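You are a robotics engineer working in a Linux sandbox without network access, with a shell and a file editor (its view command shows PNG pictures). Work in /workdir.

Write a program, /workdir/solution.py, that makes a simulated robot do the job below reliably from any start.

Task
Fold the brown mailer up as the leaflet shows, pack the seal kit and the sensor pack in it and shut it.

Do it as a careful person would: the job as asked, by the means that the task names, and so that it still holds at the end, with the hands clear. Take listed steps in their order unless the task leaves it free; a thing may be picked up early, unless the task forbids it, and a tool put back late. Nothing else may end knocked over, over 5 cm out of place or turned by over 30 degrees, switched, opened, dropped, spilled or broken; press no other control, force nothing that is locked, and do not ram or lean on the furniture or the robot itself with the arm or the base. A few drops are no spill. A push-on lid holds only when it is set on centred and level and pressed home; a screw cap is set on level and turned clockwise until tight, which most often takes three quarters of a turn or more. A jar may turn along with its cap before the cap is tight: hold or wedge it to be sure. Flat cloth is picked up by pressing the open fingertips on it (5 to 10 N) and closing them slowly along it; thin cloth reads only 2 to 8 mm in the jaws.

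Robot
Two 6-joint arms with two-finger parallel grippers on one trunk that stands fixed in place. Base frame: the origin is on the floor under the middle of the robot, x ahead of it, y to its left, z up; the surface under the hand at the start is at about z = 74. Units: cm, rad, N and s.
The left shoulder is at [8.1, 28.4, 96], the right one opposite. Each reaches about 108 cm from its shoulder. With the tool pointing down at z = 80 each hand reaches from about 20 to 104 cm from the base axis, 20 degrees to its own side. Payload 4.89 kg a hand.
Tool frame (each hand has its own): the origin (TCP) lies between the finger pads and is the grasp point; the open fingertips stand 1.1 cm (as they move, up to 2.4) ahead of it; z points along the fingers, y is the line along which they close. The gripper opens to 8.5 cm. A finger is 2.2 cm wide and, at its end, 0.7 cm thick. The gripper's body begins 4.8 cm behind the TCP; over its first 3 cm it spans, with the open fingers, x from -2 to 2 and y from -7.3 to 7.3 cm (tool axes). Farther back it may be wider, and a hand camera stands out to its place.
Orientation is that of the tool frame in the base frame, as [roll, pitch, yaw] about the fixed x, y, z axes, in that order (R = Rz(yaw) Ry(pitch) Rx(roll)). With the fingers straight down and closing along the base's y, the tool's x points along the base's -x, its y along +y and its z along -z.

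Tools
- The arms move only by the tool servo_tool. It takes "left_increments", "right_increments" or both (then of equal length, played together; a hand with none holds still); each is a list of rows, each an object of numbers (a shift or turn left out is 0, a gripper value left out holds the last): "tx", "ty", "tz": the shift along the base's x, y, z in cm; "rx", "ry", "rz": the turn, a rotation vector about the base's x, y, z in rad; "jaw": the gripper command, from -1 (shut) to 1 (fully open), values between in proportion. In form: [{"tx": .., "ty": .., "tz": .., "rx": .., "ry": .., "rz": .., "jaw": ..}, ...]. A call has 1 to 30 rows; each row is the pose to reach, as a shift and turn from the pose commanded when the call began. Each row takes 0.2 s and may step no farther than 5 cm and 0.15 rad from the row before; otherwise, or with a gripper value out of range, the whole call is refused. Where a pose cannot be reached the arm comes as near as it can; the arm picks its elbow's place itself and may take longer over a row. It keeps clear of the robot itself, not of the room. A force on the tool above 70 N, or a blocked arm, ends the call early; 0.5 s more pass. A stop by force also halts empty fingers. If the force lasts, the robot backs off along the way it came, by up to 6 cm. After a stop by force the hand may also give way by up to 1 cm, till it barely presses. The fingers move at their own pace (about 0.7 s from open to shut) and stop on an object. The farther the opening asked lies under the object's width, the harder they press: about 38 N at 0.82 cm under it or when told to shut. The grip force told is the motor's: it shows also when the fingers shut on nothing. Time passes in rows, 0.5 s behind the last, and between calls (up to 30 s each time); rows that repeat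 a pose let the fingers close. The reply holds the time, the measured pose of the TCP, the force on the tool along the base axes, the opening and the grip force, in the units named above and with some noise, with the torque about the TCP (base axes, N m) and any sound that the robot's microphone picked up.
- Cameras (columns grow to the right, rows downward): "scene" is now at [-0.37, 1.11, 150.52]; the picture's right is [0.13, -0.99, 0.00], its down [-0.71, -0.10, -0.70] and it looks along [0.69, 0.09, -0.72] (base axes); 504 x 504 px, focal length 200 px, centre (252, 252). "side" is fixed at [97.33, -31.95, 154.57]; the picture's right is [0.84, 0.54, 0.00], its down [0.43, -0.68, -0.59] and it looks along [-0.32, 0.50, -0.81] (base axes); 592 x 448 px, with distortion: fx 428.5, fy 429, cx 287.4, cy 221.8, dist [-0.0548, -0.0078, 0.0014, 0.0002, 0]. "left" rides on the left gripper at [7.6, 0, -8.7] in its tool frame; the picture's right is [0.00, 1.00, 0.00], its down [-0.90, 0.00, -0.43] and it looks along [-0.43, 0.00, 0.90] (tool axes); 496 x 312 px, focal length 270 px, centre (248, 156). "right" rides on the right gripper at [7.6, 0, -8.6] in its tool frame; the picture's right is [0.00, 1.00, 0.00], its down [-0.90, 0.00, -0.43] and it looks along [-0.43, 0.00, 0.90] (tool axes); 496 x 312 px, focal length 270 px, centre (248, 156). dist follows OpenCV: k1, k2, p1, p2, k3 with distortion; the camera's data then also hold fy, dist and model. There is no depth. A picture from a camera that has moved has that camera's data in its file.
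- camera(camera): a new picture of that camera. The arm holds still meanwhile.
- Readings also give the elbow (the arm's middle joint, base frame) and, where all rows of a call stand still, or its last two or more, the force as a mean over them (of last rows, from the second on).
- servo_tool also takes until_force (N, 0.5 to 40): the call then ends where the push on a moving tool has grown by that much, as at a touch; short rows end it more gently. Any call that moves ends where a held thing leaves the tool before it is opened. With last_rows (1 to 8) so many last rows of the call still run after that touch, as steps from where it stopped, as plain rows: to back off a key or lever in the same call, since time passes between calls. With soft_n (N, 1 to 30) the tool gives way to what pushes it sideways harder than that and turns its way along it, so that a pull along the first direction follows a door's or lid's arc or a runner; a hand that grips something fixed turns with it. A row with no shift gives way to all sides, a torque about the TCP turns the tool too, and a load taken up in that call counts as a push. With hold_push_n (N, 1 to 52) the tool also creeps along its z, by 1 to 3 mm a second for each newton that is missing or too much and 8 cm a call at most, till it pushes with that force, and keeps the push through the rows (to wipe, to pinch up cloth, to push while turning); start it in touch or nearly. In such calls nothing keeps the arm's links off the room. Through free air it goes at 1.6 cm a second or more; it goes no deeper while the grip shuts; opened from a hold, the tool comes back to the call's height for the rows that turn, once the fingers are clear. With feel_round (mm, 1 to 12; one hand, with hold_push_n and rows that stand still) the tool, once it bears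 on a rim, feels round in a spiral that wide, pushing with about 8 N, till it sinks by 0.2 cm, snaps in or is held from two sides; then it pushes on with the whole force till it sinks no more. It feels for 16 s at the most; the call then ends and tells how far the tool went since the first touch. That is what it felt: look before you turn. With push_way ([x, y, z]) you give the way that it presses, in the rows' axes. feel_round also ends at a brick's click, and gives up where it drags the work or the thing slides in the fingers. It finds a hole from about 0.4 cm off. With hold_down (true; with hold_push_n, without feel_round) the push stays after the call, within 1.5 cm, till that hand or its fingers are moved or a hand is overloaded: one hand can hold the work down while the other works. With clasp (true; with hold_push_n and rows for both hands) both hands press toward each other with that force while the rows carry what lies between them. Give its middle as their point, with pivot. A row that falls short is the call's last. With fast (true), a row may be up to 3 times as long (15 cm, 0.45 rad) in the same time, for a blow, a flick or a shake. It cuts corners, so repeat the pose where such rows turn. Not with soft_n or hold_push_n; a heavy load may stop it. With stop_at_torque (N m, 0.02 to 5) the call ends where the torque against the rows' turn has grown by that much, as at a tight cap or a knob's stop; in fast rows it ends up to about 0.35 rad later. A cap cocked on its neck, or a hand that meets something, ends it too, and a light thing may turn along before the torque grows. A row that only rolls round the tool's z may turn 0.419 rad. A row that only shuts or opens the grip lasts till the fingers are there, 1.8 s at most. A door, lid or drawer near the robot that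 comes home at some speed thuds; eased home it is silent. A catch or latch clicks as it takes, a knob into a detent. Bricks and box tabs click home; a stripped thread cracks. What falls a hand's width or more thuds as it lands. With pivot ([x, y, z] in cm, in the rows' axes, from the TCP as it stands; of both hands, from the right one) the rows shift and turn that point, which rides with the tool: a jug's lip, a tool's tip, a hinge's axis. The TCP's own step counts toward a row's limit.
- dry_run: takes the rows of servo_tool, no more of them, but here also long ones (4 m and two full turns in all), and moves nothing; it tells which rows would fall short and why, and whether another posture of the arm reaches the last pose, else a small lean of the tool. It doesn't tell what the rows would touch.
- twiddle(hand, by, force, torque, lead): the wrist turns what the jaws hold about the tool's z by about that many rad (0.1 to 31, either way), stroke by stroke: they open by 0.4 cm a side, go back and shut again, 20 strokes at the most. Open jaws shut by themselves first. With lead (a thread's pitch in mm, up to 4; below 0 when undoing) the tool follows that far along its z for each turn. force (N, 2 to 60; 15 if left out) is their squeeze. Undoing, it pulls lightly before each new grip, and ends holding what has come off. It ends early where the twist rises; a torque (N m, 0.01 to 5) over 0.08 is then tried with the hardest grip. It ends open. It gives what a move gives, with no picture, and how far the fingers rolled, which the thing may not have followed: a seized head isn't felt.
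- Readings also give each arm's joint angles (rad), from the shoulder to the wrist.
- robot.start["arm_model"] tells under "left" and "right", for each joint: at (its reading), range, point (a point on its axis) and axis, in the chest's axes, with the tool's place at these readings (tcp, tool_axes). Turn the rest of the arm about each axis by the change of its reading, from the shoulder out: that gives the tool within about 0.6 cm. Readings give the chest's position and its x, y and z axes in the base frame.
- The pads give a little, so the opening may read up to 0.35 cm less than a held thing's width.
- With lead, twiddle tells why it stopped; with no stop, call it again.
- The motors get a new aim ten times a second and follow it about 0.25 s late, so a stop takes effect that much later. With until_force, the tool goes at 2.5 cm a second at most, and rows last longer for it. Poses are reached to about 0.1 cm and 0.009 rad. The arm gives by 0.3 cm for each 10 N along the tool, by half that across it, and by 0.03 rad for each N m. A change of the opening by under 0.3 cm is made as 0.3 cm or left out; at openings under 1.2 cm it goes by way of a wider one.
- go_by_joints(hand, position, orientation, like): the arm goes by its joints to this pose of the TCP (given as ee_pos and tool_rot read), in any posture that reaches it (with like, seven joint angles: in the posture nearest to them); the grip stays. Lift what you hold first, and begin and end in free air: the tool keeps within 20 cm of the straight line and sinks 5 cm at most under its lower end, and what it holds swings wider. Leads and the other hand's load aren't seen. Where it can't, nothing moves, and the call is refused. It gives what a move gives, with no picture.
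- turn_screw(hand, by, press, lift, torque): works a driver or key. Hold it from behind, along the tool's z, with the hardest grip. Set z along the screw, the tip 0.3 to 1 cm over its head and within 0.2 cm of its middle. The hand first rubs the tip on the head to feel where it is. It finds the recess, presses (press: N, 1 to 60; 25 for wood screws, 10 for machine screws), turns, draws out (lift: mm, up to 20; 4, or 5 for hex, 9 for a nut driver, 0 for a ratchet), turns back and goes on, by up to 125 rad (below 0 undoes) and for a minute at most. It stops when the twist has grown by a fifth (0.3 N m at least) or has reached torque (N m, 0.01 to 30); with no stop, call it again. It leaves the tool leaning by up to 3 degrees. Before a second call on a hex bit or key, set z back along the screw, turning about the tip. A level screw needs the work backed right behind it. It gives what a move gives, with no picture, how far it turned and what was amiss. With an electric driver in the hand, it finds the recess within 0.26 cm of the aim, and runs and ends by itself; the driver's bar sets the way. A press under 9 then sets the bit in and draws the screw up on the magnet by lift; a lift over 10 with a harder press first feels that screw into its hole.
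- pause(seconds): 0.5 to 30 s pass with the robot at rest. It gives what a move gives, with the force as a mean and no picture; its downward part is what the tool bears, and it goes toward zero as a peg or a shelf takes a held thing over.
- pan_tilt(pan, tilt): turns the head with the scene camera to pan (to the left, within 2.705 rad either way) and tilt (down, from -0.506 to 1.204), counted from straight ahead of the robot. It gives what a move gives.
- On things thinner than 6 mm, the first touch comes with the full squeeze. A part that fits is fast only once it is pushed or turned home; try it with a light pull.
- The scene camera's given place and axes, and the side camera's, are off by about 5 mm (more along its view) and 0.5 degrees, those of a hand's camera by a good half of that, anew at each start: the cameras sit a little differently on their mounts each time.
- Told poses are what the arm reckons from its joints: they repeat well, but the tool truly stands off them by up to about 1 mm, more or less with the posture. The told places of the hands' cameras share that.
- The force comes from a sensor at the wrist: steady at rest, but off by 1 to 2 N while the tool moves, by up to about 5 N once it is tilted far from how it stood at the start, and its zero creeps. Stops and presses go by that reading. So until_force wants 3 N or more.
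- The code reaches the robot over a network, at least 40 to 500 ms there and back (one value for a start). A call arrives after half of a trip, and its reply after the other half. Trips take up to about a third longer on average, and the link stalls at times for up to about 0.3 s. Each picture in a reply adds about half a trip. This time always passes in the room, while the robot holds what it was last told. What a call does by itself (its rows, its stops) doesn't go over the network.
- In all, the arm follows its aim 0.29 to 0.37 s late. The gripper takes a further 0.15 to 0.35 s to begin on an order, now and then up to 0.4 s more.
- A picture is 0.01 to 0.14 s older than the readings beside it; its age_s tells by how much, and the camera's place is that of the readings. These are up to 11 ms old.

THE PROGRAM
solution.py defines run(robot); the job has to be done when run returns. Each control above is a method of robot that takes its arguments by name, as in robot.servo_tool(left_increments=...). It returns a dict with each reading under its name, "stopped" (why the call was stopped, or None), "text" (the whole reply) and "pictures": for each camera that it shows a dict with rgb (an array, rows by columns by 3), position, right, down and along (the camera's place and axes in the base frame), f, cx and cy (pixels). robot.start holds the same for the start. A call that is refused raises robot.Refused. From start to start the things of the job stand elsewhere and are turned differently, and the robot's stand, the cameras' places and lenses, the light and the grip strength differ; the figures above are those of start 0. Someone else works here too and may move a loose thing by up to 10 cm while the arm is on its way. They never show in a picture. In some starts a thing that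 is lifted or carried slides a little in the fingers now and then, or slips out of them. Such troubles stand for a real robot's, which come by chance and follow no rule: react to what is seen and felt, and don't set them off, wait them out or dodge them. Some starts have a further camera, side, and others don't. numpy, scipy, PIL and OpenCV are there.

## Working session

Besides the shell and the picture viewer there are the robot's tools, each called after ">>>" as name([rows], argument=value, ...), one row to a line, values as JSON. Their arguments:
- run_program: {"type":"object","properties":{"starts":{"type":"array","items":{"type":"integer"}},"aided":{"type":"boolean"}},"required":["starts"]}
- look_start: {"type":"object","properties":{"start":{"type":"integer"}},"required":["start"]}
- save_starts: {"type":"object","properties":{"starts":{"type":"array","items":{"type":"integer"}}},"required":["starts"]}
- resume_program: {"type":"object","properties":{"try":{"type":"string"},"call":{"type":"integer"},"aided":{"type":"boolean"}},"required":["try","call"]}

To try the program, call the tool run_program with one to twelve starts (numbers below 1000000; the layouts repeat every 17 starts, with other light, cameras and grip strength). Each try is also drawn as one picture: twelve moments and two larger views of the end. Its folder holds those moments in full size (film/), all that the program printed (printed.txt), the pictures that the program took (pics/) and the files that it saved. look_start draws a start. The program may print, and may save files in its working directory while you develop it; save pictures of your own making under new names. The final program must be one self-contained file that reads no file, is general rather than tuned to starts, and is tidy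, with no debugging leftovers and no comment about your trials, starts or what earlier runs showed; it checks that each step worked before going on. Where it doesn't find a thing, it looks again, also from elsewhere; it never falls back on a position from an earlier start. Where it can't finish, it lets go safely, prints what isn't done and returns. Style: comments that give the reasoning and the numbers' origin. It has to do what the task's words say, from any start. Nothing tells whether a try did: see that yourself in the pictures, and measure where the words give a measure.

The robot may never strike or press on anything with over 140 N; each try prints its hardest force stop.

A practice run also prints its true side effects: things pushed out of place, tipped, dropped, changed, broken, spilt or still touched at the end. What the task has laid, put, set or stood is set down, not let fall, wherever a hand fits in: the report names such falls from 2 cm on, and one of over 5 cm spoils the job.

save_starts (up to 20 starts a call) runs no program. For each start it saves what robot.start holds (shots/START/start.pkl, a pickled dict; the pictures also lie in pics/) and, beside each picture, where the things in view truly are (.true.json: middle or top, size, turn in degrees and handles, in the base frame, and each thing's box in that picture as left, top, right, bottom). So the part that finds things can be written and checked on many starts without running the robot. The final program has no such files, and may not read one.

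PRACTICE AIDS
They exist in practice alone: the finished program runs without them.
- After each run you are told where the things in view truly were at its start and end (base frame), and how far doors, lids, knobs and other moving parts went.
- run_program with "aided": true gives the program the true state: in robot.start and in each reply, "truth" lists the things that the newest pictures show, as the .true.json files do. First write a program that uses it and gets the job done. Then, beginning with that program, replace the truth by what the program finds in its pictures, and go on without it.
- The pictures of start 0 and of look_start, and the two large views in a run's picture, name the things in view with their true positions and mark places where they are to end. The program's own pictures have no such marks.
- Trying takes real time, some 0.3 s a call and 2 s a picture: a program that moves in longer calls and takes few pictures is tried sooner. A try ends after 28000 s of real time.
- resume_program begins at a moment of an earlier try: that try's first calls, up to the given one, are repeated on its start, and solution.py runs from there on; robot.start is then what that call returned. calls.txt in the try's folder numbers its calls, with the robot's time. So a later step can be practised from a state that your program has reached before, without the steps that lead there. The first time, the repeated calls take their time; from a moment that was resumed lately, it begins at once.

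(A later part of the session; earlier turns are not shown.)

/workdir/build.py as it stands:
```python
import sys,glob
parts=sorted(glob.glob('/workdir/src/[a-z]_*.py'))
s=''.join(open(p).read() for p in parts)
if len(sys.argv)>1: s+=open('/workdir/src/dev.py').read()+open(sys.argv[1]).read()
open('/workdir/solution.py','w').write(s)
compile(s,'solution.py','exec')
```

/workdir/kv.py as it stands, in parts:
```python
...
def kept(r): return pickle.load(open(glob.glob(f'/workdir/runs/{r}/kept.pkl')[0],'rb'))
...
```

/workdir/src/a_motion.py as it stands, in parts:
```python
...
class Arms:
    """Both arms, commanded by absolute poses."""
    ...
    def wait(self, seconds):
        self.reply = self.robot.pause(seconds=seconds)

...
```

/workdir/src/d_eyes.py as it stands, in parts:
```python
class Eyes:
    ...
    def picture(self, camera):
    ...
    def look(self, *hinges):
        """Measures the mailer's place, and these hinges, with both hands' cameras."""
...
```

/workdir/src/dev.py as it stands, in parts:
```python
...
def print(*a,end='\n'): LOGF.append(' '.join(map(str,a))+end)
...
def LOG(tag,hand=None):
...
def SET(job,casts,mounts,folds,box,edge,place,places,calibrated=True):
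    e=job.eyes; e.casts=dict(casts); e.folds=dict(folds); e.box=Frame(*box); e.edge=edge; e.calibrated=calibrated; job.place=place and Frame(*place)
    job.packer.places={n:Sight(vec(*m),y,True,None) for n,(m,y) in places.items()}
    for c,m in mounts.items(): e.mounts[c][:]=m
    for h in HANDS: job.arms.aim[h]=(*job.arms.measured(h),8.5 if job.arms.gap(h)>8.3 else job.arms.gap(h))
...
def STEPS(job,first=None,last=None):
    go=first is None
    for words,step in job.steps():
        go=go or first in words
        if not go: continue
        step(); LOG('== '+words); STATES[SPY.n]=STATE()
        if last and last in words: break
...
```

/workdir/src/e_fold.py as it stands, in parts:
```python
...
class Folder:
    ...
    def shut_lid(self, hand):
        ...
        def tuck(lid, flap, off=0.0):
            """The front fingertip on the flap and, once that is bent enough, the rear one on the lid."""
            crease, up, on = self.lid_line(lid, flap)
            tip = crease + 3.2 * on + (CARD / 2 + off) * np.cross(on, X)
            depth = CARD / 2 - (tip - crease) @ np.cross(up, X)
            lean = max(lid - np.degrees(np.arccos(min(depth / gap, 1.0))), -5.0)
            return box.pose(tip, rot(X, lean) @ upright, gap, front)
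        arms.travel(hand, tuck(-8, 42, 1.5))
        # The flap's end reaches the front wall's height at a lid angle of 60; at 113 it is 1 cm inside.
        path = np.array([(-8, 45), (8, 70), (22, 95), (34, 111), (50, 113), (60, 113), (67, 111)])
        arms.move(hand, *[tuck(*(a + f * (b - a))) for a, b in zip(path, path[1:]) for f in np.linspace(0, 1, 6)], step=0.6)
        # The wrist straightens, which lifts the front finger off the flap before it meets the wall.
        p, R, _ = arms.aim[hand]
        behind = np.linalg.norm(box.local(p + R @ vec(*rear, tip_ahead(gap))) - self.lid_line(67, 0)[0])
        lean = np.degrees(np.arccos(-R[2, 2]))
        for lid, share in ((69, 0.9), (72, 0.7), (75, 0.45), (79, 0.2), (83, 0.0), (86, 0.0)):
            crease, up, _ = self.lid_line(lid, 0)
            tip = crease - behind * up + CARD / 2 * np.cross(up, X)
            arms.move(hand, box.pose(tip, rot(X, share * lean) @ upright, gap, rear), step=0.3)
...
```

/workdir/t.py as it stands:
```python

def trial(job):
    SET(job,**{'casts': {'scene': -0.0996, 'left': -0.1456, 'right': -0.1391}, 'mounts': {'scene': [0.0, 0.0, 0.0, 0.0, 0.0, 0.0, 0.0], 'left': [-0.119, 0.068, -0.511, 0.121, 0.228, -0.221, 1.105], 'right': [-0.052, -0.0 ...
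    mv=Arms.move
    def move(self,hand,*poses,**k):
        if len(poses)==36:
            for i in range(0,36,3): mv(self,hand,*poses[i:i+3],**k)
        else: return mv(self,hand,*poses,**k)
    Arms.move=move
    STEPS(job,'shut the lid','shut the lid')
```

>>> resume_program(try="032_start7", call=545, aided=true)

```text
start 7: the program ran to its end; ended at 1624 s after 79 calls; force stops 0; side effects: none; picture: runs/034_start7/film.png
truly, at the start (base frame, cm): brown mailer middle [67.2, -2.6, 74.1], turned -28.0 degrees; seal kit middle [75.2, 31.1, 74.8], turned -91.0 degrees; brown mailer inside top [67.4, -2.3, 74.3], turned -28.0 degrees; sensor pack middle [64.9, -17.6, 74.8], turned -39.0 degrees; brown mailer left lid wing middle [66.2, 16.0, 74.1], turned to 0.0 degrees (shut 90.0, open 0.0); brown mailer right front ear middle [73.0, -14.6, 74.1], turned to -0.0 degrees (shut 90.0, open 0.0); brown mailer tuck flap middle [78.2, 17.9, 74.1], turned to -0.0 degrees (shut 90.0, open 0.0); brown mailer front wall middle [63.4, -9.6, 74.1], turned to 0.0 degrees (shut 90.0, open 0.0); brown mailer lid middle [74.7, 11.4, 74.1], turned to -0.0 degrees (shut 90.0, open 0.0); brown mailer left back ear middle [61.4, 9.4, 74.1], turned to 0.0 degrees (shut 90.0, open 0.0); brown mailer back wall middle [71.0, 4.5, 74.1], turned to -0.0 degrees (shut 90.0, open 0.0); brown mailer right outer wall middle [77.4, -8.1, 74.1], turned to -0.0 degrees (shut 90.0, open 0.0); brown mailer right wall top middle [80.2, -9.5, 74.1], turned to 0.0 degrees (shut 90.0, open 0.0); brown mailer right inner wall middle [82.8, -11.0, 74.1], turned to 0.0 degrees (shut 90.0, open 0.0); brown mailer left front ear middle [54.0, -4.4, 74.1], turned to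 -0.0 degrees (shut 90.0, open 0.0); brown mailer right lid wing middle [83.3, 6.9, 74.1], turned to 0.0 degrees (shut 90.0, open 0.0)
truly, at the end (base frame, cm): sensor pack middle [60.6, -25.2, 74.8], turned -1.0 degrees; brown mailer right wall top middle [61.5, -11.8, 79.7], turned to 84.0 degrees (shut 90.0, open 0.0); brown mailer left wall top middle [61.3, 5.3, 79.7], turned to 84.3 degrees (shut 90.0, open 0.0); brown mailer right lid wing middle [61.6, -10.8, 77.4], turned to 93.7 degrees (shut 90.0, open 0.0); brown mailer right outer wall middle [61.5, -12.1, 76.9], turned to 89.5 degrees (shut 90.0, open 0.0); brown mailer left lid wing middle [61.4, 4.3, 77.4], turned to 93.7 degrees (shut 90.0, open 0.0); brown mailer right inner wall middle [61.5, -11.4, 77.0], turned to 95.2 degrees (shut 90.0, open 0.0); brown mailer left outer wall middle [61.3, 5.6, 76.9], turned to 89.5 degrees (shut 90.0, open 0.0); brown mailer left inner wall middle [61.3, 4.9, 77.0], turned to 94.9 degrees (shut 90.0, open 0.0); brown mailer lid middle [61.5, -3.3, 79.4], turned to 91.5 degrees (shut 90.0, open 0.0); brown mailer front wall middle [56.1, -3.3, 76.9], turned to 89.4 degrees (shut 90.0, open 0.0); brown mailer tuck flap middle [56.4, -3.3, 76.8], turned to 88.0 degrees (shut 90.0, open 0.0); brown mailer back wall middle [66.6, -3.2, 76.9], turned to 91.1 degrees (shut 90.0, open 0.0)
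truly, parts that move: brown mailer left lid wing turns from 90 (shut) to 0 (open) degrees: 0 at the start, 0 to 161 on the way, 93.7 at the end; brown mailer right front ear turns from 90 (shut) to 0 (open) degrees: -0 at the start, -0 to -0 on the way, -0 at the end; brown mailer tuck flap turns from 90 (shut) to 0 (open) degrees: -0 at the start, -3.2 to 106.2 on the way, 88 at the end; brown mailer front wall turns from 90 (shut) to 0 (open) degrees: 0 at the start, 0 to 90.8 on the way, 89.4 at the end; brown mailer lid turns from 90 (shut) to 0 (open) degrees: -0 at the start, -10.7 to 91.5 on the way, 91.5 at the end; brown mailer left back ear turns from 90 (shut) to 0 (open) degrees: 0 at the start, 0 to 0 on the way, 0 at the end; brown mailer back wall turns from 90 (shut) to 0 (open) degrees: -0 at the start, -0 to 91.4 on the way, 91.1 at the end; brown mailer right outer wall turns from 90 (shut) to 0 (open) degrees: -0 at the start, -0 to 90.4 on the way, 89.5 at the end
79 == shut the lid M[0.1 0. ] 0 F89 B91 Lid92 T88 lG94 rG94 lO90 lW84 lI95 rO90 rW84 rI95
```

```bash
cd /workdir && sed 's/ lG.*//' runs/034_start7/log.txt | cut -c1-130
```

```text
1 . approach/travel l[-12.55  -0.79  13.04] F[ 0.8 -0.4 -1.2] g4.00/0 M[0.2 0.3] 0 F90 B89 T42
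2 . set_on/approach l[-9.36 -0.8   6.82] F[ 0.3 -0.4 -1.1] g4.00/0 M[0.2 0.3] 0 F90 B89 T42
3 . set_on/land! l[-9.36 -0.76  5.45] F[ 0.4 -0.5 -0.5] g4.00/0 M[0.2 0.3] 0 F90 B89 T42
5 FIT confirm t1438 [61.2 -3.1] -89.4 q0.99 err [-0.05  0.02] -0.0 
6 . pin/press l[-9.34 -0.68  5.38] F[ 1.  -3.8 28.7] g4.21/5 M[0.2 0.3] 0 F90 B89 T42
7 . shut_lid/travel r[-0.01  8.17 19.17] F[ 0.1 -0.   0.8] g4.00/0 M[0.2 0.3] 0 F90 B89 T42
8 . fold/shut_lid r[-0.01  4.96 17.67] F[0.3 1.1 0.7] g4.00/0 M[0.2 0.3] 0 F90 B90 Lid4 T47
9 . fold/shut_lid r[-0.02  2.63 16.4 ] F[-0.3  2.   1.3] g4.00/0 M[0.2 0.3] 0 F90 B91 Lid12 T60
10 . fold/shut_lid r[-0.02  1.56 15.42] F[0.4 1.1 2.6] g4.00/0 M[0.2 0.3] 0 F90 B91 Lid17 T69
11 . fold/shut_lid r[-0.01  0.39 13.71] F[ 1.  -0.3  4.2] g4.05/2 M[0.2 0.3] 0 F90 B91 Lid25 T84
12 . fold/shut_lid r[-0.02 -0.1  12.81] F[ 1.  -1.1  5.1] g4.05/2 M[0.2 0.3] 0 F90 B91 Lid30 T91
13 . fold/shut_lid r[-0.02 -0.55 11.53] F[ 0.9 -1.9  5. ] g4.05/2 M[0.2 0.3] 0 F90 B91 Lid36 T102
14 . fold/shut_lid r[-0.04 -1.15 10.77] F[-0.7 -2.1  4.9] g4.05/1 M[0.2 0.3] 0 F90 B91 Lid43 T103
15 . fold/shut_lid r[-0.02 -1.83  9.67] F[-0.2 -2.   4.9] g4.05/1 M[0.2 0.3] 0 F90 B91 Lid52 T103
16 . fold/shut_lid r[-0.01 -2.14  9.12] F[-0.2 -3.4  4.8] g4.05/2 M[0.2 0.3] 0 F90 B91 Lid57 T102
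17 . fold/shut_lid r[-0.04 -2.48  8.45] F[-0.9 -2.1  5.5] g4.05/1 M[0.2 0.3] 0 F90 B91 Lid62 T101
18 . fold/shut_lid r[-0.03 -2.62  8.19] F[-2.9 -3.2  8.1] g4.05/2 M[0.2 0.3] 0 F90 B90 Lid62 T100
19 . fold/shut_lid r[-0.02 -2.71  8.  ] F[ 0.4  0.4 15.1] g4.24/5 M[0.2 0.4] 0 F91 B91 Lid61 T102
20 . fold/shut_lid r[-0.02 -2.77  8.  ] F[-0.3  0.2 18.2] g4.29/8 M[0.2 0.4] 0 F89 B91 Lid62 T100
22 . fold/shut_lid r[-0.05 -3.21  7.13] F[-1.  -3.7  5.9] g4.08/2 M[0.2 0.4] 0 F89 B90 Lid73 T86
23 . fold/shut_lid r[-0.03 -3.35  6.9 ] F[-1.1 -1.5  3.9] g4.08/2 M[0.2 0.4] 0 F89 B90 Lid76 T73
24 . fold/shut_lid r[ 0.04 -3.34  6.79] F[-1.2  1.1  2.1] g4.00/0 M[0.2 0.4] 0 F89 B91 Lid79 T60
25 . fold/shut_lid r[ 0.   -3.49  6.53] F[-0.1  1.7  2.4] g4.00/1 M[0.2 0.4] 0 F89 B91 Lid83 T59
26 . fold/shut_lid r[ 0.   -3.54  6.31] F[0.5 1.6 4.3] g4.00/0 M[0.2 0.4] 0 F90 B91 Lid84 T55
27 . fold/shut_lid! r[-0.02 -3.38  6.05] F[ 0.3 -0.5  3. ] g4.00/0 M[0.2 0.4] 0 F91 B91 Lid86 T43
29 . shut_lid/move_by r[ 0.03 -3.51 10.92] F[-0.5  0.5 -0.4] g4.00/0 M[0.3 0.4] 0 F91 B91 Lid54 T50
31 . unpin/release l[-9.37 -1.01  8.36] F[ 0.5 -0.8 -1.1] g4.00/0 M[0.3 0.4] 0 F91 B91 Lid54 T51
35 SEEN t1508 [61.2 -3.1] -89.2 q0.98 err [-0.1  -0.05] 0.2 Lid54/53 T48/51 B90/91
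36 . approach/travel l[-12.51  -0.86  13.2 ] F[ 0.5 -0.6 -0.7] g4.08/0 M[0.1 0.1] 0 F91 B91 Lid53 T51
37 . set_on/approach l[-9.35 -0.88  6.95] F[ 0.3 -0.7 -1. ] g4.08/0 M[0.1 0.1] 0 F91 B91 Lid53 T51
38 . set_on/land! l[-9.38 -0.82  5.5 ] F[ 0.1 -0.3 -0.2] g4.08/0 M[0.1 0.1] 0 F91 B91 Lid53 T51
40 FIT confirm t1523 [61.3 -3.1] -89.1 q1.00 err [-0.09 -0.03] 0.3 
41 . pin/press l[-9.3  -0.78  5.44] F[-0.7 -4.7 29.3] g4.21/6 M[0.1 0.1] 0 F91 B91 Lid53 T51
42 . approach/travel r[ 0.98 -9.75 11.07] F[-1.9 -0.8  6.9] g7.05/0 M[0.1 0.1] 0 F91 B91 Lid53 T51
44 . approach/travel r[ 1.   -9.56 11.25] F[-1.9 -1.3  6.4] g7.05/0 M[0.1 0.1] 0 F91 B91 Lid53 T51
45 . crease_flap/approach r[ 1.01 -4.57 11.22] F[-2.3 -1.2  6.1] g7.05/0 M[0.1 0.1] 0 F91 B91 Lid53 T51
46 . shut_lid/crease_flap r[ 1.04 -3.8  11.34] F[-1.7 -3.7  8.7] g0.27/29 M[0.1 0.1] 0 F91 B89 Lid57 T35
47 . shut_lid/crease_flap r[ 1.05  6.85 15.71] F[ 0.8 -2.8  8.7] g0.27/29 M[0.1 0.1] 0 F91 B88 Lid-11 T94
49 . shut_lid/crease_flap r[ 0.98  5.67 16.49] F[-5.  -0.5 -6. ] g0.27/29 M[0.1 0.2] -1 tilt1 F91 B89 Lid-3 T44
50 . shut_lid/crease_flap r[ 0.98  5.49 16.67] F[-1.9 -0.2  3.7] g4.00/0 M[0.1 0.2] -1 F91 B89 Lid4 T47
51 . shut_lid/crease_flap r[ 1.03  1.85 21.6 ] F[-1.5 -0.4  3.4] g4.00/0 M[0.1 0.2] -1 F91 B89 Lid5 T47
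52 . shut_lid/travel r[ 0.01  8.35 19.12] F[0.3 0.4 0.5] g4.00/0 M[0.1 0.2] -1 F91 B89 Lid5 T47
53 . fold/shut_lid r[-0.01  5.17 17.7 ] F[0.  0.6 0.1] g4.00/0 M[0.1 0.2] -1 F91 B89 Lid5 T47
54 . fold/shut_lid r[-0.02  2.85 16.37] F[0.1 0.6 0.5] g4.00/0 M[0.1 0.2] -1 F91 B90 Lid15 T55
55 . fold/shut_lid r[-0.07  1.73 15.26] F[-0.1  0.1  1.8] g4.00/1 M[0.1 0.2] -1 F91 B90 Lid20 T68
56 . fold/shut_lid r[-0.05  0.56 13.62] F[-0.  -1.3  3.2] g4.05/1 M[0.1 0.2] -1 F91 B90 Lid28 T85
57 . fold/shut_lid r[-0.03  0.05 12.76] F[ 0.2 -1.8  3.2] g4.05/2 M[0.1 0.2] -1 F91 B90 Lid33 T92
58 . fold/shut_lid r[-0.04 -0.42 11.45] F[ 0.6 -3.2  4.5] g4.08/2 M[0.1 0.2] -1 F91 B89 Lid41 T105
59 . fold/shut_lid r[-0.05 -0.95 10.79] F[-0.4 -2.4  4. ] g4.05/2 M[0.1 0.2] -1 F91 B89 Lid47 T106
60 . fold/shut_lid r[-0.07 -1.72  9.63] F[-1.1 -2.9  4.3] g4.05/2 M[0.1 0.2] -1 F91 B89 Lid57 T106
61 . fold/shut_lid r[-0.05 -2.    9.11] F[-0.4 -2.8  4.5] g4.05/2 M[0.1 0.2] 0 F91 B89 Lid61 T106
62 . fold/shut_lid r[-0.03 -2.28  8.4 ] F[-3.1 -4.2  4.6] g4.05/2 M[0.1 0.2] 0 F91 B89 Lid66 T106
63 . fold/shut_lid r[-0.03 -2.51  7.94] F[-0.8 -3.5  5. ] g4.05/1 M[0.1 0.2] 0 F90 B89 Lid70 T104
64 . fold/shut_lid r[-0.02 -2.73  7.41] F[-1.  -3.2  5.2] g4.05/1 M[0.1 0.2] 0 F90 B89 Lid74 T102
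65 . fold/shut_lid r[-0.04 -2.79  7.21] F[-1.5 -1.5  3.6] g4.00/1 M[0.1 0.2] 0 F90 B89 Lid74 T100
66 . fold/shut_lid r[-0.01 -2.89  7.08] F[-1.5  0.6  2.3] g4.00/0 M[0.1 0.2] 0 F90 B90 Lid74 T100
67 . fold/shut_lid r[-0.05 -3.08  7.09] F[-0.2  0.5  4. ] g4.00/1 M[0.1 0.2] 0 F90 B90 Lid74 T100
68 . fold/shut_lid r[-0.05 -3.22  6.89] F[-0.7  1.1  3.3] g4.05/1 M[0.1 0.2] 0 F90 B90 Lid78 T99
69 . fold/shut_lid r[ 0.05 -3.35  6.62] F[-0.7  0.6  1.9] g4.00/0 M[0.1 0.2] 0 F90 B91 Lid82 T97
70 . fold/shut_lid r[ 0.04 -3.39  6.27] F[0.2 0.7 3. ] g4.00/0 M[0.1 0.2] 0 F90 B91 Lid85 T94
71 . fold/shut_lid r[ 0.05 -3.27  5.46] F[ 0.7 -0.1 10.1] g4.08/2 M[0.1 0.2] 0 F89 B91 Lid92 T88
73 . shut_lid/move_by r[ 0.02 -3.38 10.05] F[-0.1  0.1 -0.2] g4.00/0 M[0.1 0.2] 0 F89 B91 Lid92 T88
75 . unpin/release l[-9.29 -1.03  8.45] F[ 0.4 -0.7 -1.2] g4.00/0 M[0.2 0.2] 0 F89 B91 Lid92 T88
79 SEEN t1623 [61.4 -3.2] -89.3 q1.00 err [-0.12 -0.01] 0.1 Lid92/92 T82/88 B90/91
79 == shut the lid M[0.1 0. ] 0 F89 B91 Lid92 T88
```

```bash
cd /workdir && python3 - <<'E'
p='src/e_fold.py'; s=open(p).read()
s=s.replace("""        # The flap's end reaches the front wall's height at a lid angle of 60; at 113 it is 1 cm inside.
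        path = np.array([(-8, 45), (8, 70), (22, 95), (34, 111), (50, 113), (60, 113), (67, 111)])
""","""        # The flap's end reaches the front wall's height at a lid angle of 60. It clears the wall from
        # a flap angle of 103 on; arm and creases give by up to 10 degrees.
        path = np.array([(-8, 45), (8, 70), (22, 95), (36, 113), (50, 122), (60, 122), (67, 115)])
""")
open(p,'w').write(s)
d=eval(open('/workdir/runs/032_start7/states.txt').read())
st=d[542]
open('/workdir/t.py','w').write(f'''
def trial(job):
    SET(job,**{st!r})
    job.eyes.look('lid','flap')
    mv=Arms.move
    def move(self,hand,*poses,**k):
        if len(poses)==36:
            for i in range(0,36,3):
                mv(self,hand,*poses[i:i+3],**k)
                if i==27: self.wait(10)
        else: return mv(self,hand,*poses,**k)
    Arms.move=move
    STEPS(job,'shut the lid','shut the lid')
    for _ in range(4): job.arms.wait(30); job.eyes.picture('left'); LOG('waited')
''')
E
python3 build.py t.py
```

```text
(no output)
```

>>> resume_program(try="032_start7", call=545, aided=true)

```text
start 7: the program ran to its end; ended at 1645 s after 46 calls; force stops 0; side effects: none; picture: runs/035_start7/film.png
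truly, at the start (base frame, cm): brown mailer middle [67.2, -2.6, 74.1], turned -28.0 degrees; seal kit middle [75.2, 31.1, 74.8], turned -91.0 degrees; brown mailer inside top [67.4, -2.3, 74.3], turned -28.0 degrees; sensor pack middle [64.9, -17.6, 74.8], turned -39.0 degrees; brown mailer left lid wing middle [66.2, 16.0, 74.1], turned to 0.0 degrees (shut 90.0, open 0.0); brown mailer right front ear middle [73.0, -14.6, 74.1], turned to -0.0 degrees (shut 90.0, open 0.0); brown mailer tuck flap middle [78.2, 17.9, 74.1], turned to -0.0 degrees (shut 90.0, open 0.0); brown mailer front wall middle [63.4, -9.6, 74.1], turned to 0.0 degrees (shut 90.0, open 0.0); brown mailer lid middle [74.7, 11.4, 74.1], turned to -0.0 degrees (shut 90.0, open 0.0); brown mailer left back ear middle [61.4, 9.4, 74.1], turned to 0.0 degrees (shut 90.0, open 0.0); brown mailer back wall middle [71.0, 4.5, 74.1], turned to -0.0 degrees (shut 90.0, open 0.0); brown mailer right outer wall middle [77.4, -8.1, 74.1], turned to -0.0 degrees (shut 90.0, open 0.0); brown mailer right wall top middle [80.2, -9.5, 74.1], turned to 0.0 degrees (shut 90.0, open 0.0); brown mailer right inner wall middle [82.8, -11.0, 74.1], turned to 0.0 degrees (shut 90.0, open 0.0); brown mailer left front ear middle [54.0, -4.4, 74.1], turned to -0.0 degrees (shut 90.0, open 0.0); brown mailer right lid wing middle [83.3, 6.9, 74.1], turned to 0.0 degrees (shut 90.0, open 0.0)
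truly, at the end (base frame, cm): brown mailer middle [61.3, -3.1, 74.1], turned -89.0 degrees; sensor pack middle [60.6, -25.2, 74.8], turned -1.0 degrees; brown mailer right wall top middle [61.4, -11.7, 79.7], turned to 84.0 degrees (shut 90.0, open 0.0); brown mailer left wall top middle [61.1, 5.4, 79.7], turned to 84.2 degrees (shut 90.0, open 0.0); brown mailer right lid wing middle [61.5, -10.7, 77.5], turned to 93.8 degrees (shut 90.0, open 0.0); brown mailer right outer wall middle [61.4, -12.0, 76.9], turned to 89.5 degrees (shut 90.0, open 0.0); brown mailer left lid wing middle [61.3, 4.4, 77.5], turned to 93.7 degrees (shut 90.0, open 0.0); brown mailer left outer wall middle [61.1, 5.7, 76.9], turned to 89.5 degrees (shut 90.0, open 0.0); brown mailer right inner wall middle [61.4, -11.3, 77.0], turned to 95.2 degrees (shut 90.0, open 0.0); brown mailer left inner wall middle [61.2, 5.0, 77.0], turned to 95.0 degrees (shut 90.0, open 0.0); brown mailer lid middle [61.4, -3.1, 79.5], turned to 91.5 degrees (shut 90.0, open 0.0); brown mailer front wall middle [56.0, -3.2, 76.9], turned to 89.7 degrees (shut 90.0, open 0.0); brown mailer tuck flap middle [56.3, -3.2, 76.8], turned to 88.0 degrees (shut 90.0, open 0.0); brown mailer back wall middle [66.5, -3.1, 76.9], turned to 90.8 degrees (shut 90.0, open 0.0)
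truly, parts that move: brown mailer left lid wing turns from 90 (shut) to 0 (open) degrees: 0 at the start, 0 to 93.7 on the way, 93.7 at the end; brown mailer right front ear turns from 90 (shut) to 0 (open) degrees: -0 at the start, -0 to -0 on the way, -0 at the end; brown mailer tuck flap turns from 90 (shut) to 0 (open) degrees: -0 at the start, -0 to 117.2 on the way, 88 at the end; brown mailer front wall turns from 90 (shut) to 0 (open) degrees: 0 at the start, 0 to 89.7 on the way, 89.7 at the end; brown mailer lid turns from 90 (shut) to 0 (open) degrees: -0 at the start, -1.4 to 91.5 on the way, 91.5 at the end; brown mailer left back ear turns from 90 (shut) to 0 (open) degrees: 0 at the start, 0 to 0 on the way, 0 at the end; brown mailer back wall turns from 90 (shut) to 0 (open) degrees: -0 at the start, -0 to 91.4 on the way, 90.8 at the end; brown mailer right outer wall turns from 90 (shut) to 0 (open) degrees: -0 at the start, -0 to 89.5 on the way, 89.5 at the end
46 waited M[0. 0.] 0 F90 B91 Lid92 T88 lG94 rG94 lO90 lW84 lI95 rO90 rW84 rI95
```

```bash
cd /workdir && sed 's/ lG.*//' runs/035_start7/log.txt | cut -c1-130
```

```text
3 SEEN t1426 [61.2 -3.1] -89.3 q0.99 err [-0.04 -0.04] -0.1 Lid0/-1 T44/42 B88/89
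4 . approach/travel l[-12.58  -0.79  13.  ] F[ 0.5 -0.4 -1.2] g4.00/0 M[0. 0.] 0 F90 B89 T42
5 . set_on/approach l[-9.41 -0.81  6.79] F[ 0.5 -0.3 -1.2] g4.00/0 M[0. 0.] 0 F90 B89 T42
6 . set_on/land! l[-9.44 -0.78  5.49] F[-0.  -0.7 -0.1] g4.00/0 M[0. 0.] 0 F90 B89 T42
8 FIT confirm t1440 [61.2 -3. ] -89.3 q1.00 err [-0.06 -0.04] -0.1 
9 . pin/press l[-9.32 -0.7   5.43] F[-0.3 -3.9 28.2] g4.21/6 M[0. 0.] 0 F90 B89 T42
10 . shut_lid/travel r[-0.02  8.19 19.11] F[ 0.1 -0.   0.5] g4.00/0 M[0. 0.] 0 F90 B89 T42
11 . fold/shut_lid r[ 0.02  5.01 17.63] F[0.4 0.8 0.8] g4.00/0 M[0. 0.] 0 F90 B90 Lid3 T48
12 . fold/shut_lid r[ 0.03  2.66 16.38] F[0.5 1.7 1.5] g4.00/0 M[0. 0.] 0 F90 B91 Lid11 T61
13 . fold/shut_lid r[ 0.02  1.56 15.38] F[0.4 1.2 2.7] g4.00/0 M[0. 0.] 0 F90 B91 Lid16 T71
14 . fold/shut_lid r[ 0.03  0.44 13.71] F[-0.  -0.3  4.8] g4.05/1 M[0. 0.] 0 F90 B91 Lid24 T88
15 . fold/shut_lid r[ 0.   -0.16 12.72] F[ 0.5 -1.   5.1] g4.05/1 M[0. 0.] 0 F90 B91 Lid30 T95
16 . fold/shut_lid r[ 0.01 -0.7  11.29] F[ 0.8 -2.5  5.3] g4.05/2 M[0. 0.] 0 F90 B91 Lid38 T108
17 . fold/shut_lid r[ 0.   -1.03 10.59] F[-0.1 -2.8  5.4] g4.05/2 M[0. 0.] 0 F90 B91 Lid43 T112
18 . fold/shut_lid r[-0.   -1.36  9.42] F[ 0.1 -3.8  4.9] g4.08/2 M[0. 0.] 0 F90 B90 Lid52 T117
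19 . fold/shut_lid r[ 0.03 -1.57  8.91] F[-1.1 -1.2  4.4] g4.08/2 M[0. 0.] 0 F90 B90 Lid54 T116
20 . fold/shut_lid r[ 0.04 -1.91  8.17] F[-1.1 -1.   5. ] g4.08/2 M[0. 0.] 0 F90 B91 Lid59 T116
22 . fold/shut_lid r[ 0.06 -2.1   7.88] F[-1.5 -1.3  4.3] g4.08/2 M[0.  0.1] 0 F90 B91 Lid62 T114
23 . fold/shut_lid r[ 0.04 -2.51  7.42] F[-2.  -0.7  5.4] g4.08/2 M[0.  0.1] 0 F90 B91 Lid65 T111
24 . fold/shut_lid r[ 0.02 -2.68  7.3 ] F[-0.7 -0.8  6. ] g4.13/4 M[0.  0.1] 0 F90 B91 Lid66 T108
25 . fold/shut_lid r[ 0.   -2.83  7.16] F[-0.8 -1.8  5.8] g4.08/2 M[0.  0.1] 0 F90 B91 Lid70 T103
26 . fold/shut_lid r[ 0.03 -2.96  7.04] F[-0.5  1.4  3.8] g4.05/2 M[0.  0.1] 0 F90 B91 Lid73 T102
27 . fold/shut_lid r[ 0.03 -3.09  6.85] F[-0.9  1.5  3.4] g4.05/1 M[0.  0.1] 0 F90 B91 Lid77 T100
28 . fold/shut_lid r[ 0.   -3.19  6.66] F[-0.3 -0.5  2.7] g4.00/0 M[0.  0.1] 0 F90 B91 Lid81 T98
29 . fold/shut_lid r[ 0.01 -3.25  6.26] F[-0.3 -0.7  3.4] g4.00/0 M[0.  0.1] 0 F90 B91 Lid84 T95
30 . fold/shut_lid r[ 0.01 -3.2   5.61] F[ 1.1 -1.6 12.2] g4.05/1 M[0.  0.1] 0 F90 B91 Lid91 T88
32 . shut_lid/move_by r[ 0.05 -3.2  10.08] F[-0.4  0.3  0. ] g4.00/0 M[0.  0.1] 0 F90 B91 Lid92 T88
34 . unpin/release l[-9.34 -1.02  8.37] F[ 0.6 -0.6 -1.4] g4.00/0 M[0.  0.1] 0 F90 B91 Lid92 T88
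38 SEEN t1518 [61.3 -3.1] -89.1 q1.00 err [-0.01 -0.03] 0.0 Lid92/92 T82/88 B90/91
38 == shut the lid M[0. 0.] 0 F90 B91 Lid92 T88
40 waited M[0. 0.] 0 F90 B91 Lid92 T88
42 waited M[0. 0.] 0 F90 B91 Lid92 T88
44 waited M[0. 0.] 0 F90 B91 Lid92 T88
46 waited M[0. 0.] 0 F90 B91 Lid92 T88
```

```bash
cd /workdir && cat state.py; tail -4 runs/030_start8/log.txt | cut -c1-200; tail -3 runs/030_start8/calls.txt; python3 - <<'E'
import pickle
for r in ('030_start8','030_start6'):
    K=pickle.load(open(f'/workdir/runs/{r}/kept.pkl','rb')); k=K[-1]; print(k.keys(),k['n'],k['folds'],k['box'],k['mount'])
E
```

```text
import sys,pickle,re
run,call=sys.argv[1],int(sys.argv[2])
K=[k for k in pickle.load(open(f'/workdir/runs/{run}/kept.pkl','rb')) if k['n']<=call]
edge=float(re.findall(r'edge ([\d.]+)',open(f'/workdir/runs/{run}/printed.txt').read())[-1]) if len(sys.argv)<4 else float(sys.argv[3])
print(f"SET(job,{ {k['camera']:round(float(k['cast']),3) for k in K} },{ {k['camera']:k['mount'].round(3).tolist() for k in K} },{ {a:round(float(b),1) for a,b in K[-1]['folds'].items()} },{tuple(round(float(v),2) for v in K[-1]['box'])},{edge})")
232 up l[-8.48 -0.57  8.2 ] F[ 0.7 -0.3 -0.8] M[-0.2  0.1] 0 F86 B86 lG6 lfe88 lbe88 lO42 lW58 lI50 rfe90 rbe90
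234 SEEN t650 [66.6 -2.7] -89.4 err [ 0.14 -0.02] -0.0 q0.69 lO89/42 lW90/58 lI90/50
239 SEEN t659 [66.4 -3. ] -89.2 err [ 0.02 -0.05] 0.0 q0.82 lO99/42 lW90/58 lI90/50
TROUBLE dev: lO is 41.6
237 659.0 s servo_tool
238 659.2 s camera
239 659.5 s camera
dict_keys(['n', 'camera', 'picture', 'hands', 'cast', 'mount', 'folds', 'box', 'truth', 'fresh']) 239 {'front': 89, 'back': 89, 'right front ear': 90, 'right back ear': 90, 'left front ear': 90, 'left back ear': 90, 'left outer': 90, 'left rim': 90, 'left inner': 90} (np.float64(66.58196817629269), np.float64(-2.7415713619651423), np.float64(-89.42755484339905)) [-0.10518094  0.14075325  0.14673742  0.08142371  0.2458227  -0.33685376
  1.37121007]
dict_keys(['n', 'camera', 'picture', 'hands', 'cast', 'mount', 'folds', 'box', 'truth', 'fresh']) 279 {'front': 89, 'back': 89, 'right front ear': 90, 'right back ear': 90, 'left front ear': 90, 'left back ear': 90, 'left outer': 90, 'left rim': 90, 'left inner': 90, 'right outer': 90, 'right rim': 90, 'right inner': 90} (np.float64(69.45805650331855), np.float64(-3.354972672116482), np.float64(-92.31417144473872)) [-0.12435524 -0.49928264 -0.54506607  0.05306685  0.17962215 -0.11171652
  1.23662288]
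```

```bash
cd /workdir && python3 - <<'E'
import pickle
K=pickle.load(open('/workdir/runs/030_start8/kept.pkl','rb'))
casts={k['camera']:round(float(k['cast']),3) for k in K}; mounts={k['camera']:k['mount'].round(3).tolist() for k in K}
folds={'front': 86, 'back': 86, 'right front ear': 90, 'right back ear': 90, 'left front ear': 90, 'left back ear': 90, 'left outer': 50}
open('/workdir/t.py','w').write(f'''
def trial(job):
    SET(job,{casts},{mounts},{folds},(66.4,-3.0,-89.2),57.0,(66.4,-3,-90),{{}})
    job.eyes.look("left outer","left rim","left inner")
    STEPS(job,'roll the left','roll the left')
''')
E
python3 build.py t.py
```

```text
(no output)
```

>>> resume_program(try="030_start8", call=239, aided=true)

```text
start 8: the program ran to its end; ended at 1061 s after 155 calls; force stops 0; side effects: none; picture: runs/036_start8/film.png
truly, at the start (base frame, cm): brown mailer middle [73.3, -7.2, 74.1], turned -73.0 degrees; seal kit middle [71.9, 19.6, 74.8], turned 139.0 degrees; brown mailer inside top [73.7, -7.1, 74.3], turned -73.0 degrees; sensor pack middle [88.6, -26.4, 74.8], turned -168.0 degrees; brown mailer right front ear middle [69.0, -19.8, 74.1], turned to -0.0 degrees (shut 90.0, open 0.0); brown mailer left inner wall middle [68.0, 9.7, 74.1], turned to 0.0 degrees (shut 90.0, open 0.0); brown mailer front wall middle [65.7, -9.6, 74.1], turned to 0.0 degrees (shut 90.0, open 0.0); brown mailer right wall top middle [77.6, -21.2, 74.1], turned to 0.0 degrees (shut 90.0, open 0.0); brown mailer right outer wall middle [76.7, -18.3, 74.1], turned to -0.0 degrees (shut 90.0, open 0.0); brown mailer right inner wall middle [78.5, -24.1, 74.1], turned to 0.0 degrees (shut 90.0, open 0.0); brown mailer left wall top middle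 [68.9, 6.8, 74.1], turned to 0.0 degrees (shut 90.0, open 0.0); brown mailer left outer wall middle [69.8, 3.9, 74.1], turned to -0.0 degrees (shut 90.0, open 0.0); brown mailer left back ear middle [77.6, 5.4, 74.1], turned to 0.0 degrees (shut 90.0, open 0.0); brown mailer left front ear middle [62.6, 0.7, 74.1], turned to -0.0 degrees (shut 90.0, open 0.0); brown mailer right back ear middle [84.0, -15.2, 74.1], turned to 0.0 degrees (shut 90.0, open 0.0); brown mailer left lid wing middle [85.6, 6.8, 74.1], turned to 0.0 degrees (shut 90.0, open 0.0)
truly, at the end (base frame, cm): brown mailer middle [66.6, -4.6, 74.1], turned -89.0 degrees; seal kit middle [83.9, 41.1, 74.8], turned 180.0 degrees; brown mailer inside top [67.0, -4.6, 74.3], turned -89.0 degrees; sensor pack middle [84.1, -40.9, 74.8], turned -180.0 degrees; brown mailer left lid wing middle [73.8, 5.3, 84.6], turned to 6.0 degrees (shut 90.0, open 0.0); brown mailer tuck flap middle [75.8, -4.4, 91.8], turned to 1.2 degrees (shut 90.0, open 0.0); brown mailer right lid wing middle [74.5, -14.1, 84.5], turned to 0.1 degrees (shut 90.0, open 0.0); brown mailer left inner wall middle [66.3, 8.0, 79.3], turned to 14.8 degrees (shut 90.0, open 0.0); brown mailer left front ear middle [62.4, 3.8, 77.4], turned to 90.5 degrees (shut 90.0, open 0.0); brown mailer right front ear middle [62.8, -13.2, 77.4], turned to 90.4 degrees (shut 90.0, open 0.0); brown mailer left wall top middle [66.2, 9.3, 76.5], turned to 80.7 degrees (shut 90.0, open 0.0); brown mailer lid middle [74.2, -4.4, 84.5], turned to 0.6 degrees (shut 90.0, open 0.0); brown mailer left back ear middle [70.0, 4.0, 77.2], turned to 88.8 degrees (shut 90.0, open 0.0); brown mailer right back ear middle [70.4, -13.0, 77.2], turned to 90.0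 degrees (shut 90.0, open 0.0); brown mailer left outer wall middle [66.3, 6.8, 75.2], turned to 21.9 degrees (shut 90.0, open 0.0); brown mailer right inner wall middle [67.1, -22.3, 74.2], turned to -0.0 degrees (shut 90.0, open 0.0)
truly, parts that move: brown mailer right front ear turns from 90 (shut) to 0 (open) degrees: -0 at the start, -21.6 to 151.7 on the way, 90.4 at the end; brown mailer left inner wall turns from 90 (shut) to 0 (open) degrees: 0 at the start, -30 to 97.1 on the way, 14.8 at the end; brown mailer front wall turns from 90 (shut) to 0 (open) degrees: 0 at the start, 0 to 143.9 on the way, 69.4 at the end; brown mailer right wall top turns from 90 (shut) to 0 (open) degrees: 0 at the start, 0 to 0 on the way, -0 at the end; brown mailer right outer wall turns from 90 (shut) to 0 (open) degrees: -0 at the start, -0 to 0.5 on the way, 0 at the end; brown mailer right inner wall turns from 90 (shut) to 0 (open) degrees: 0 at the start, 0 to 0 on the way, -0 at the end; brown mailer left wall top turns from 90 (shut) to 0 (open) degrees: 0 at the start, -0.6 to 142.7 on the way, 80.7 at the end; brown mailer left outer wall turns from 90 (shut) to 0 (open) degrees: -0 at the start, -0.6 to 90.5 on the way, 21.9 at the end
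An attempt failed: the left hand found nothing under it.
An attempt failed: the left hand found nothing under it.
An attempt failed: the left hand found nothing under it.
An attempt failed: the left hand found nothing under it.
An attempt failed: the left hand found nothing under it.
TROUBLE 5 attempts did not do it
```

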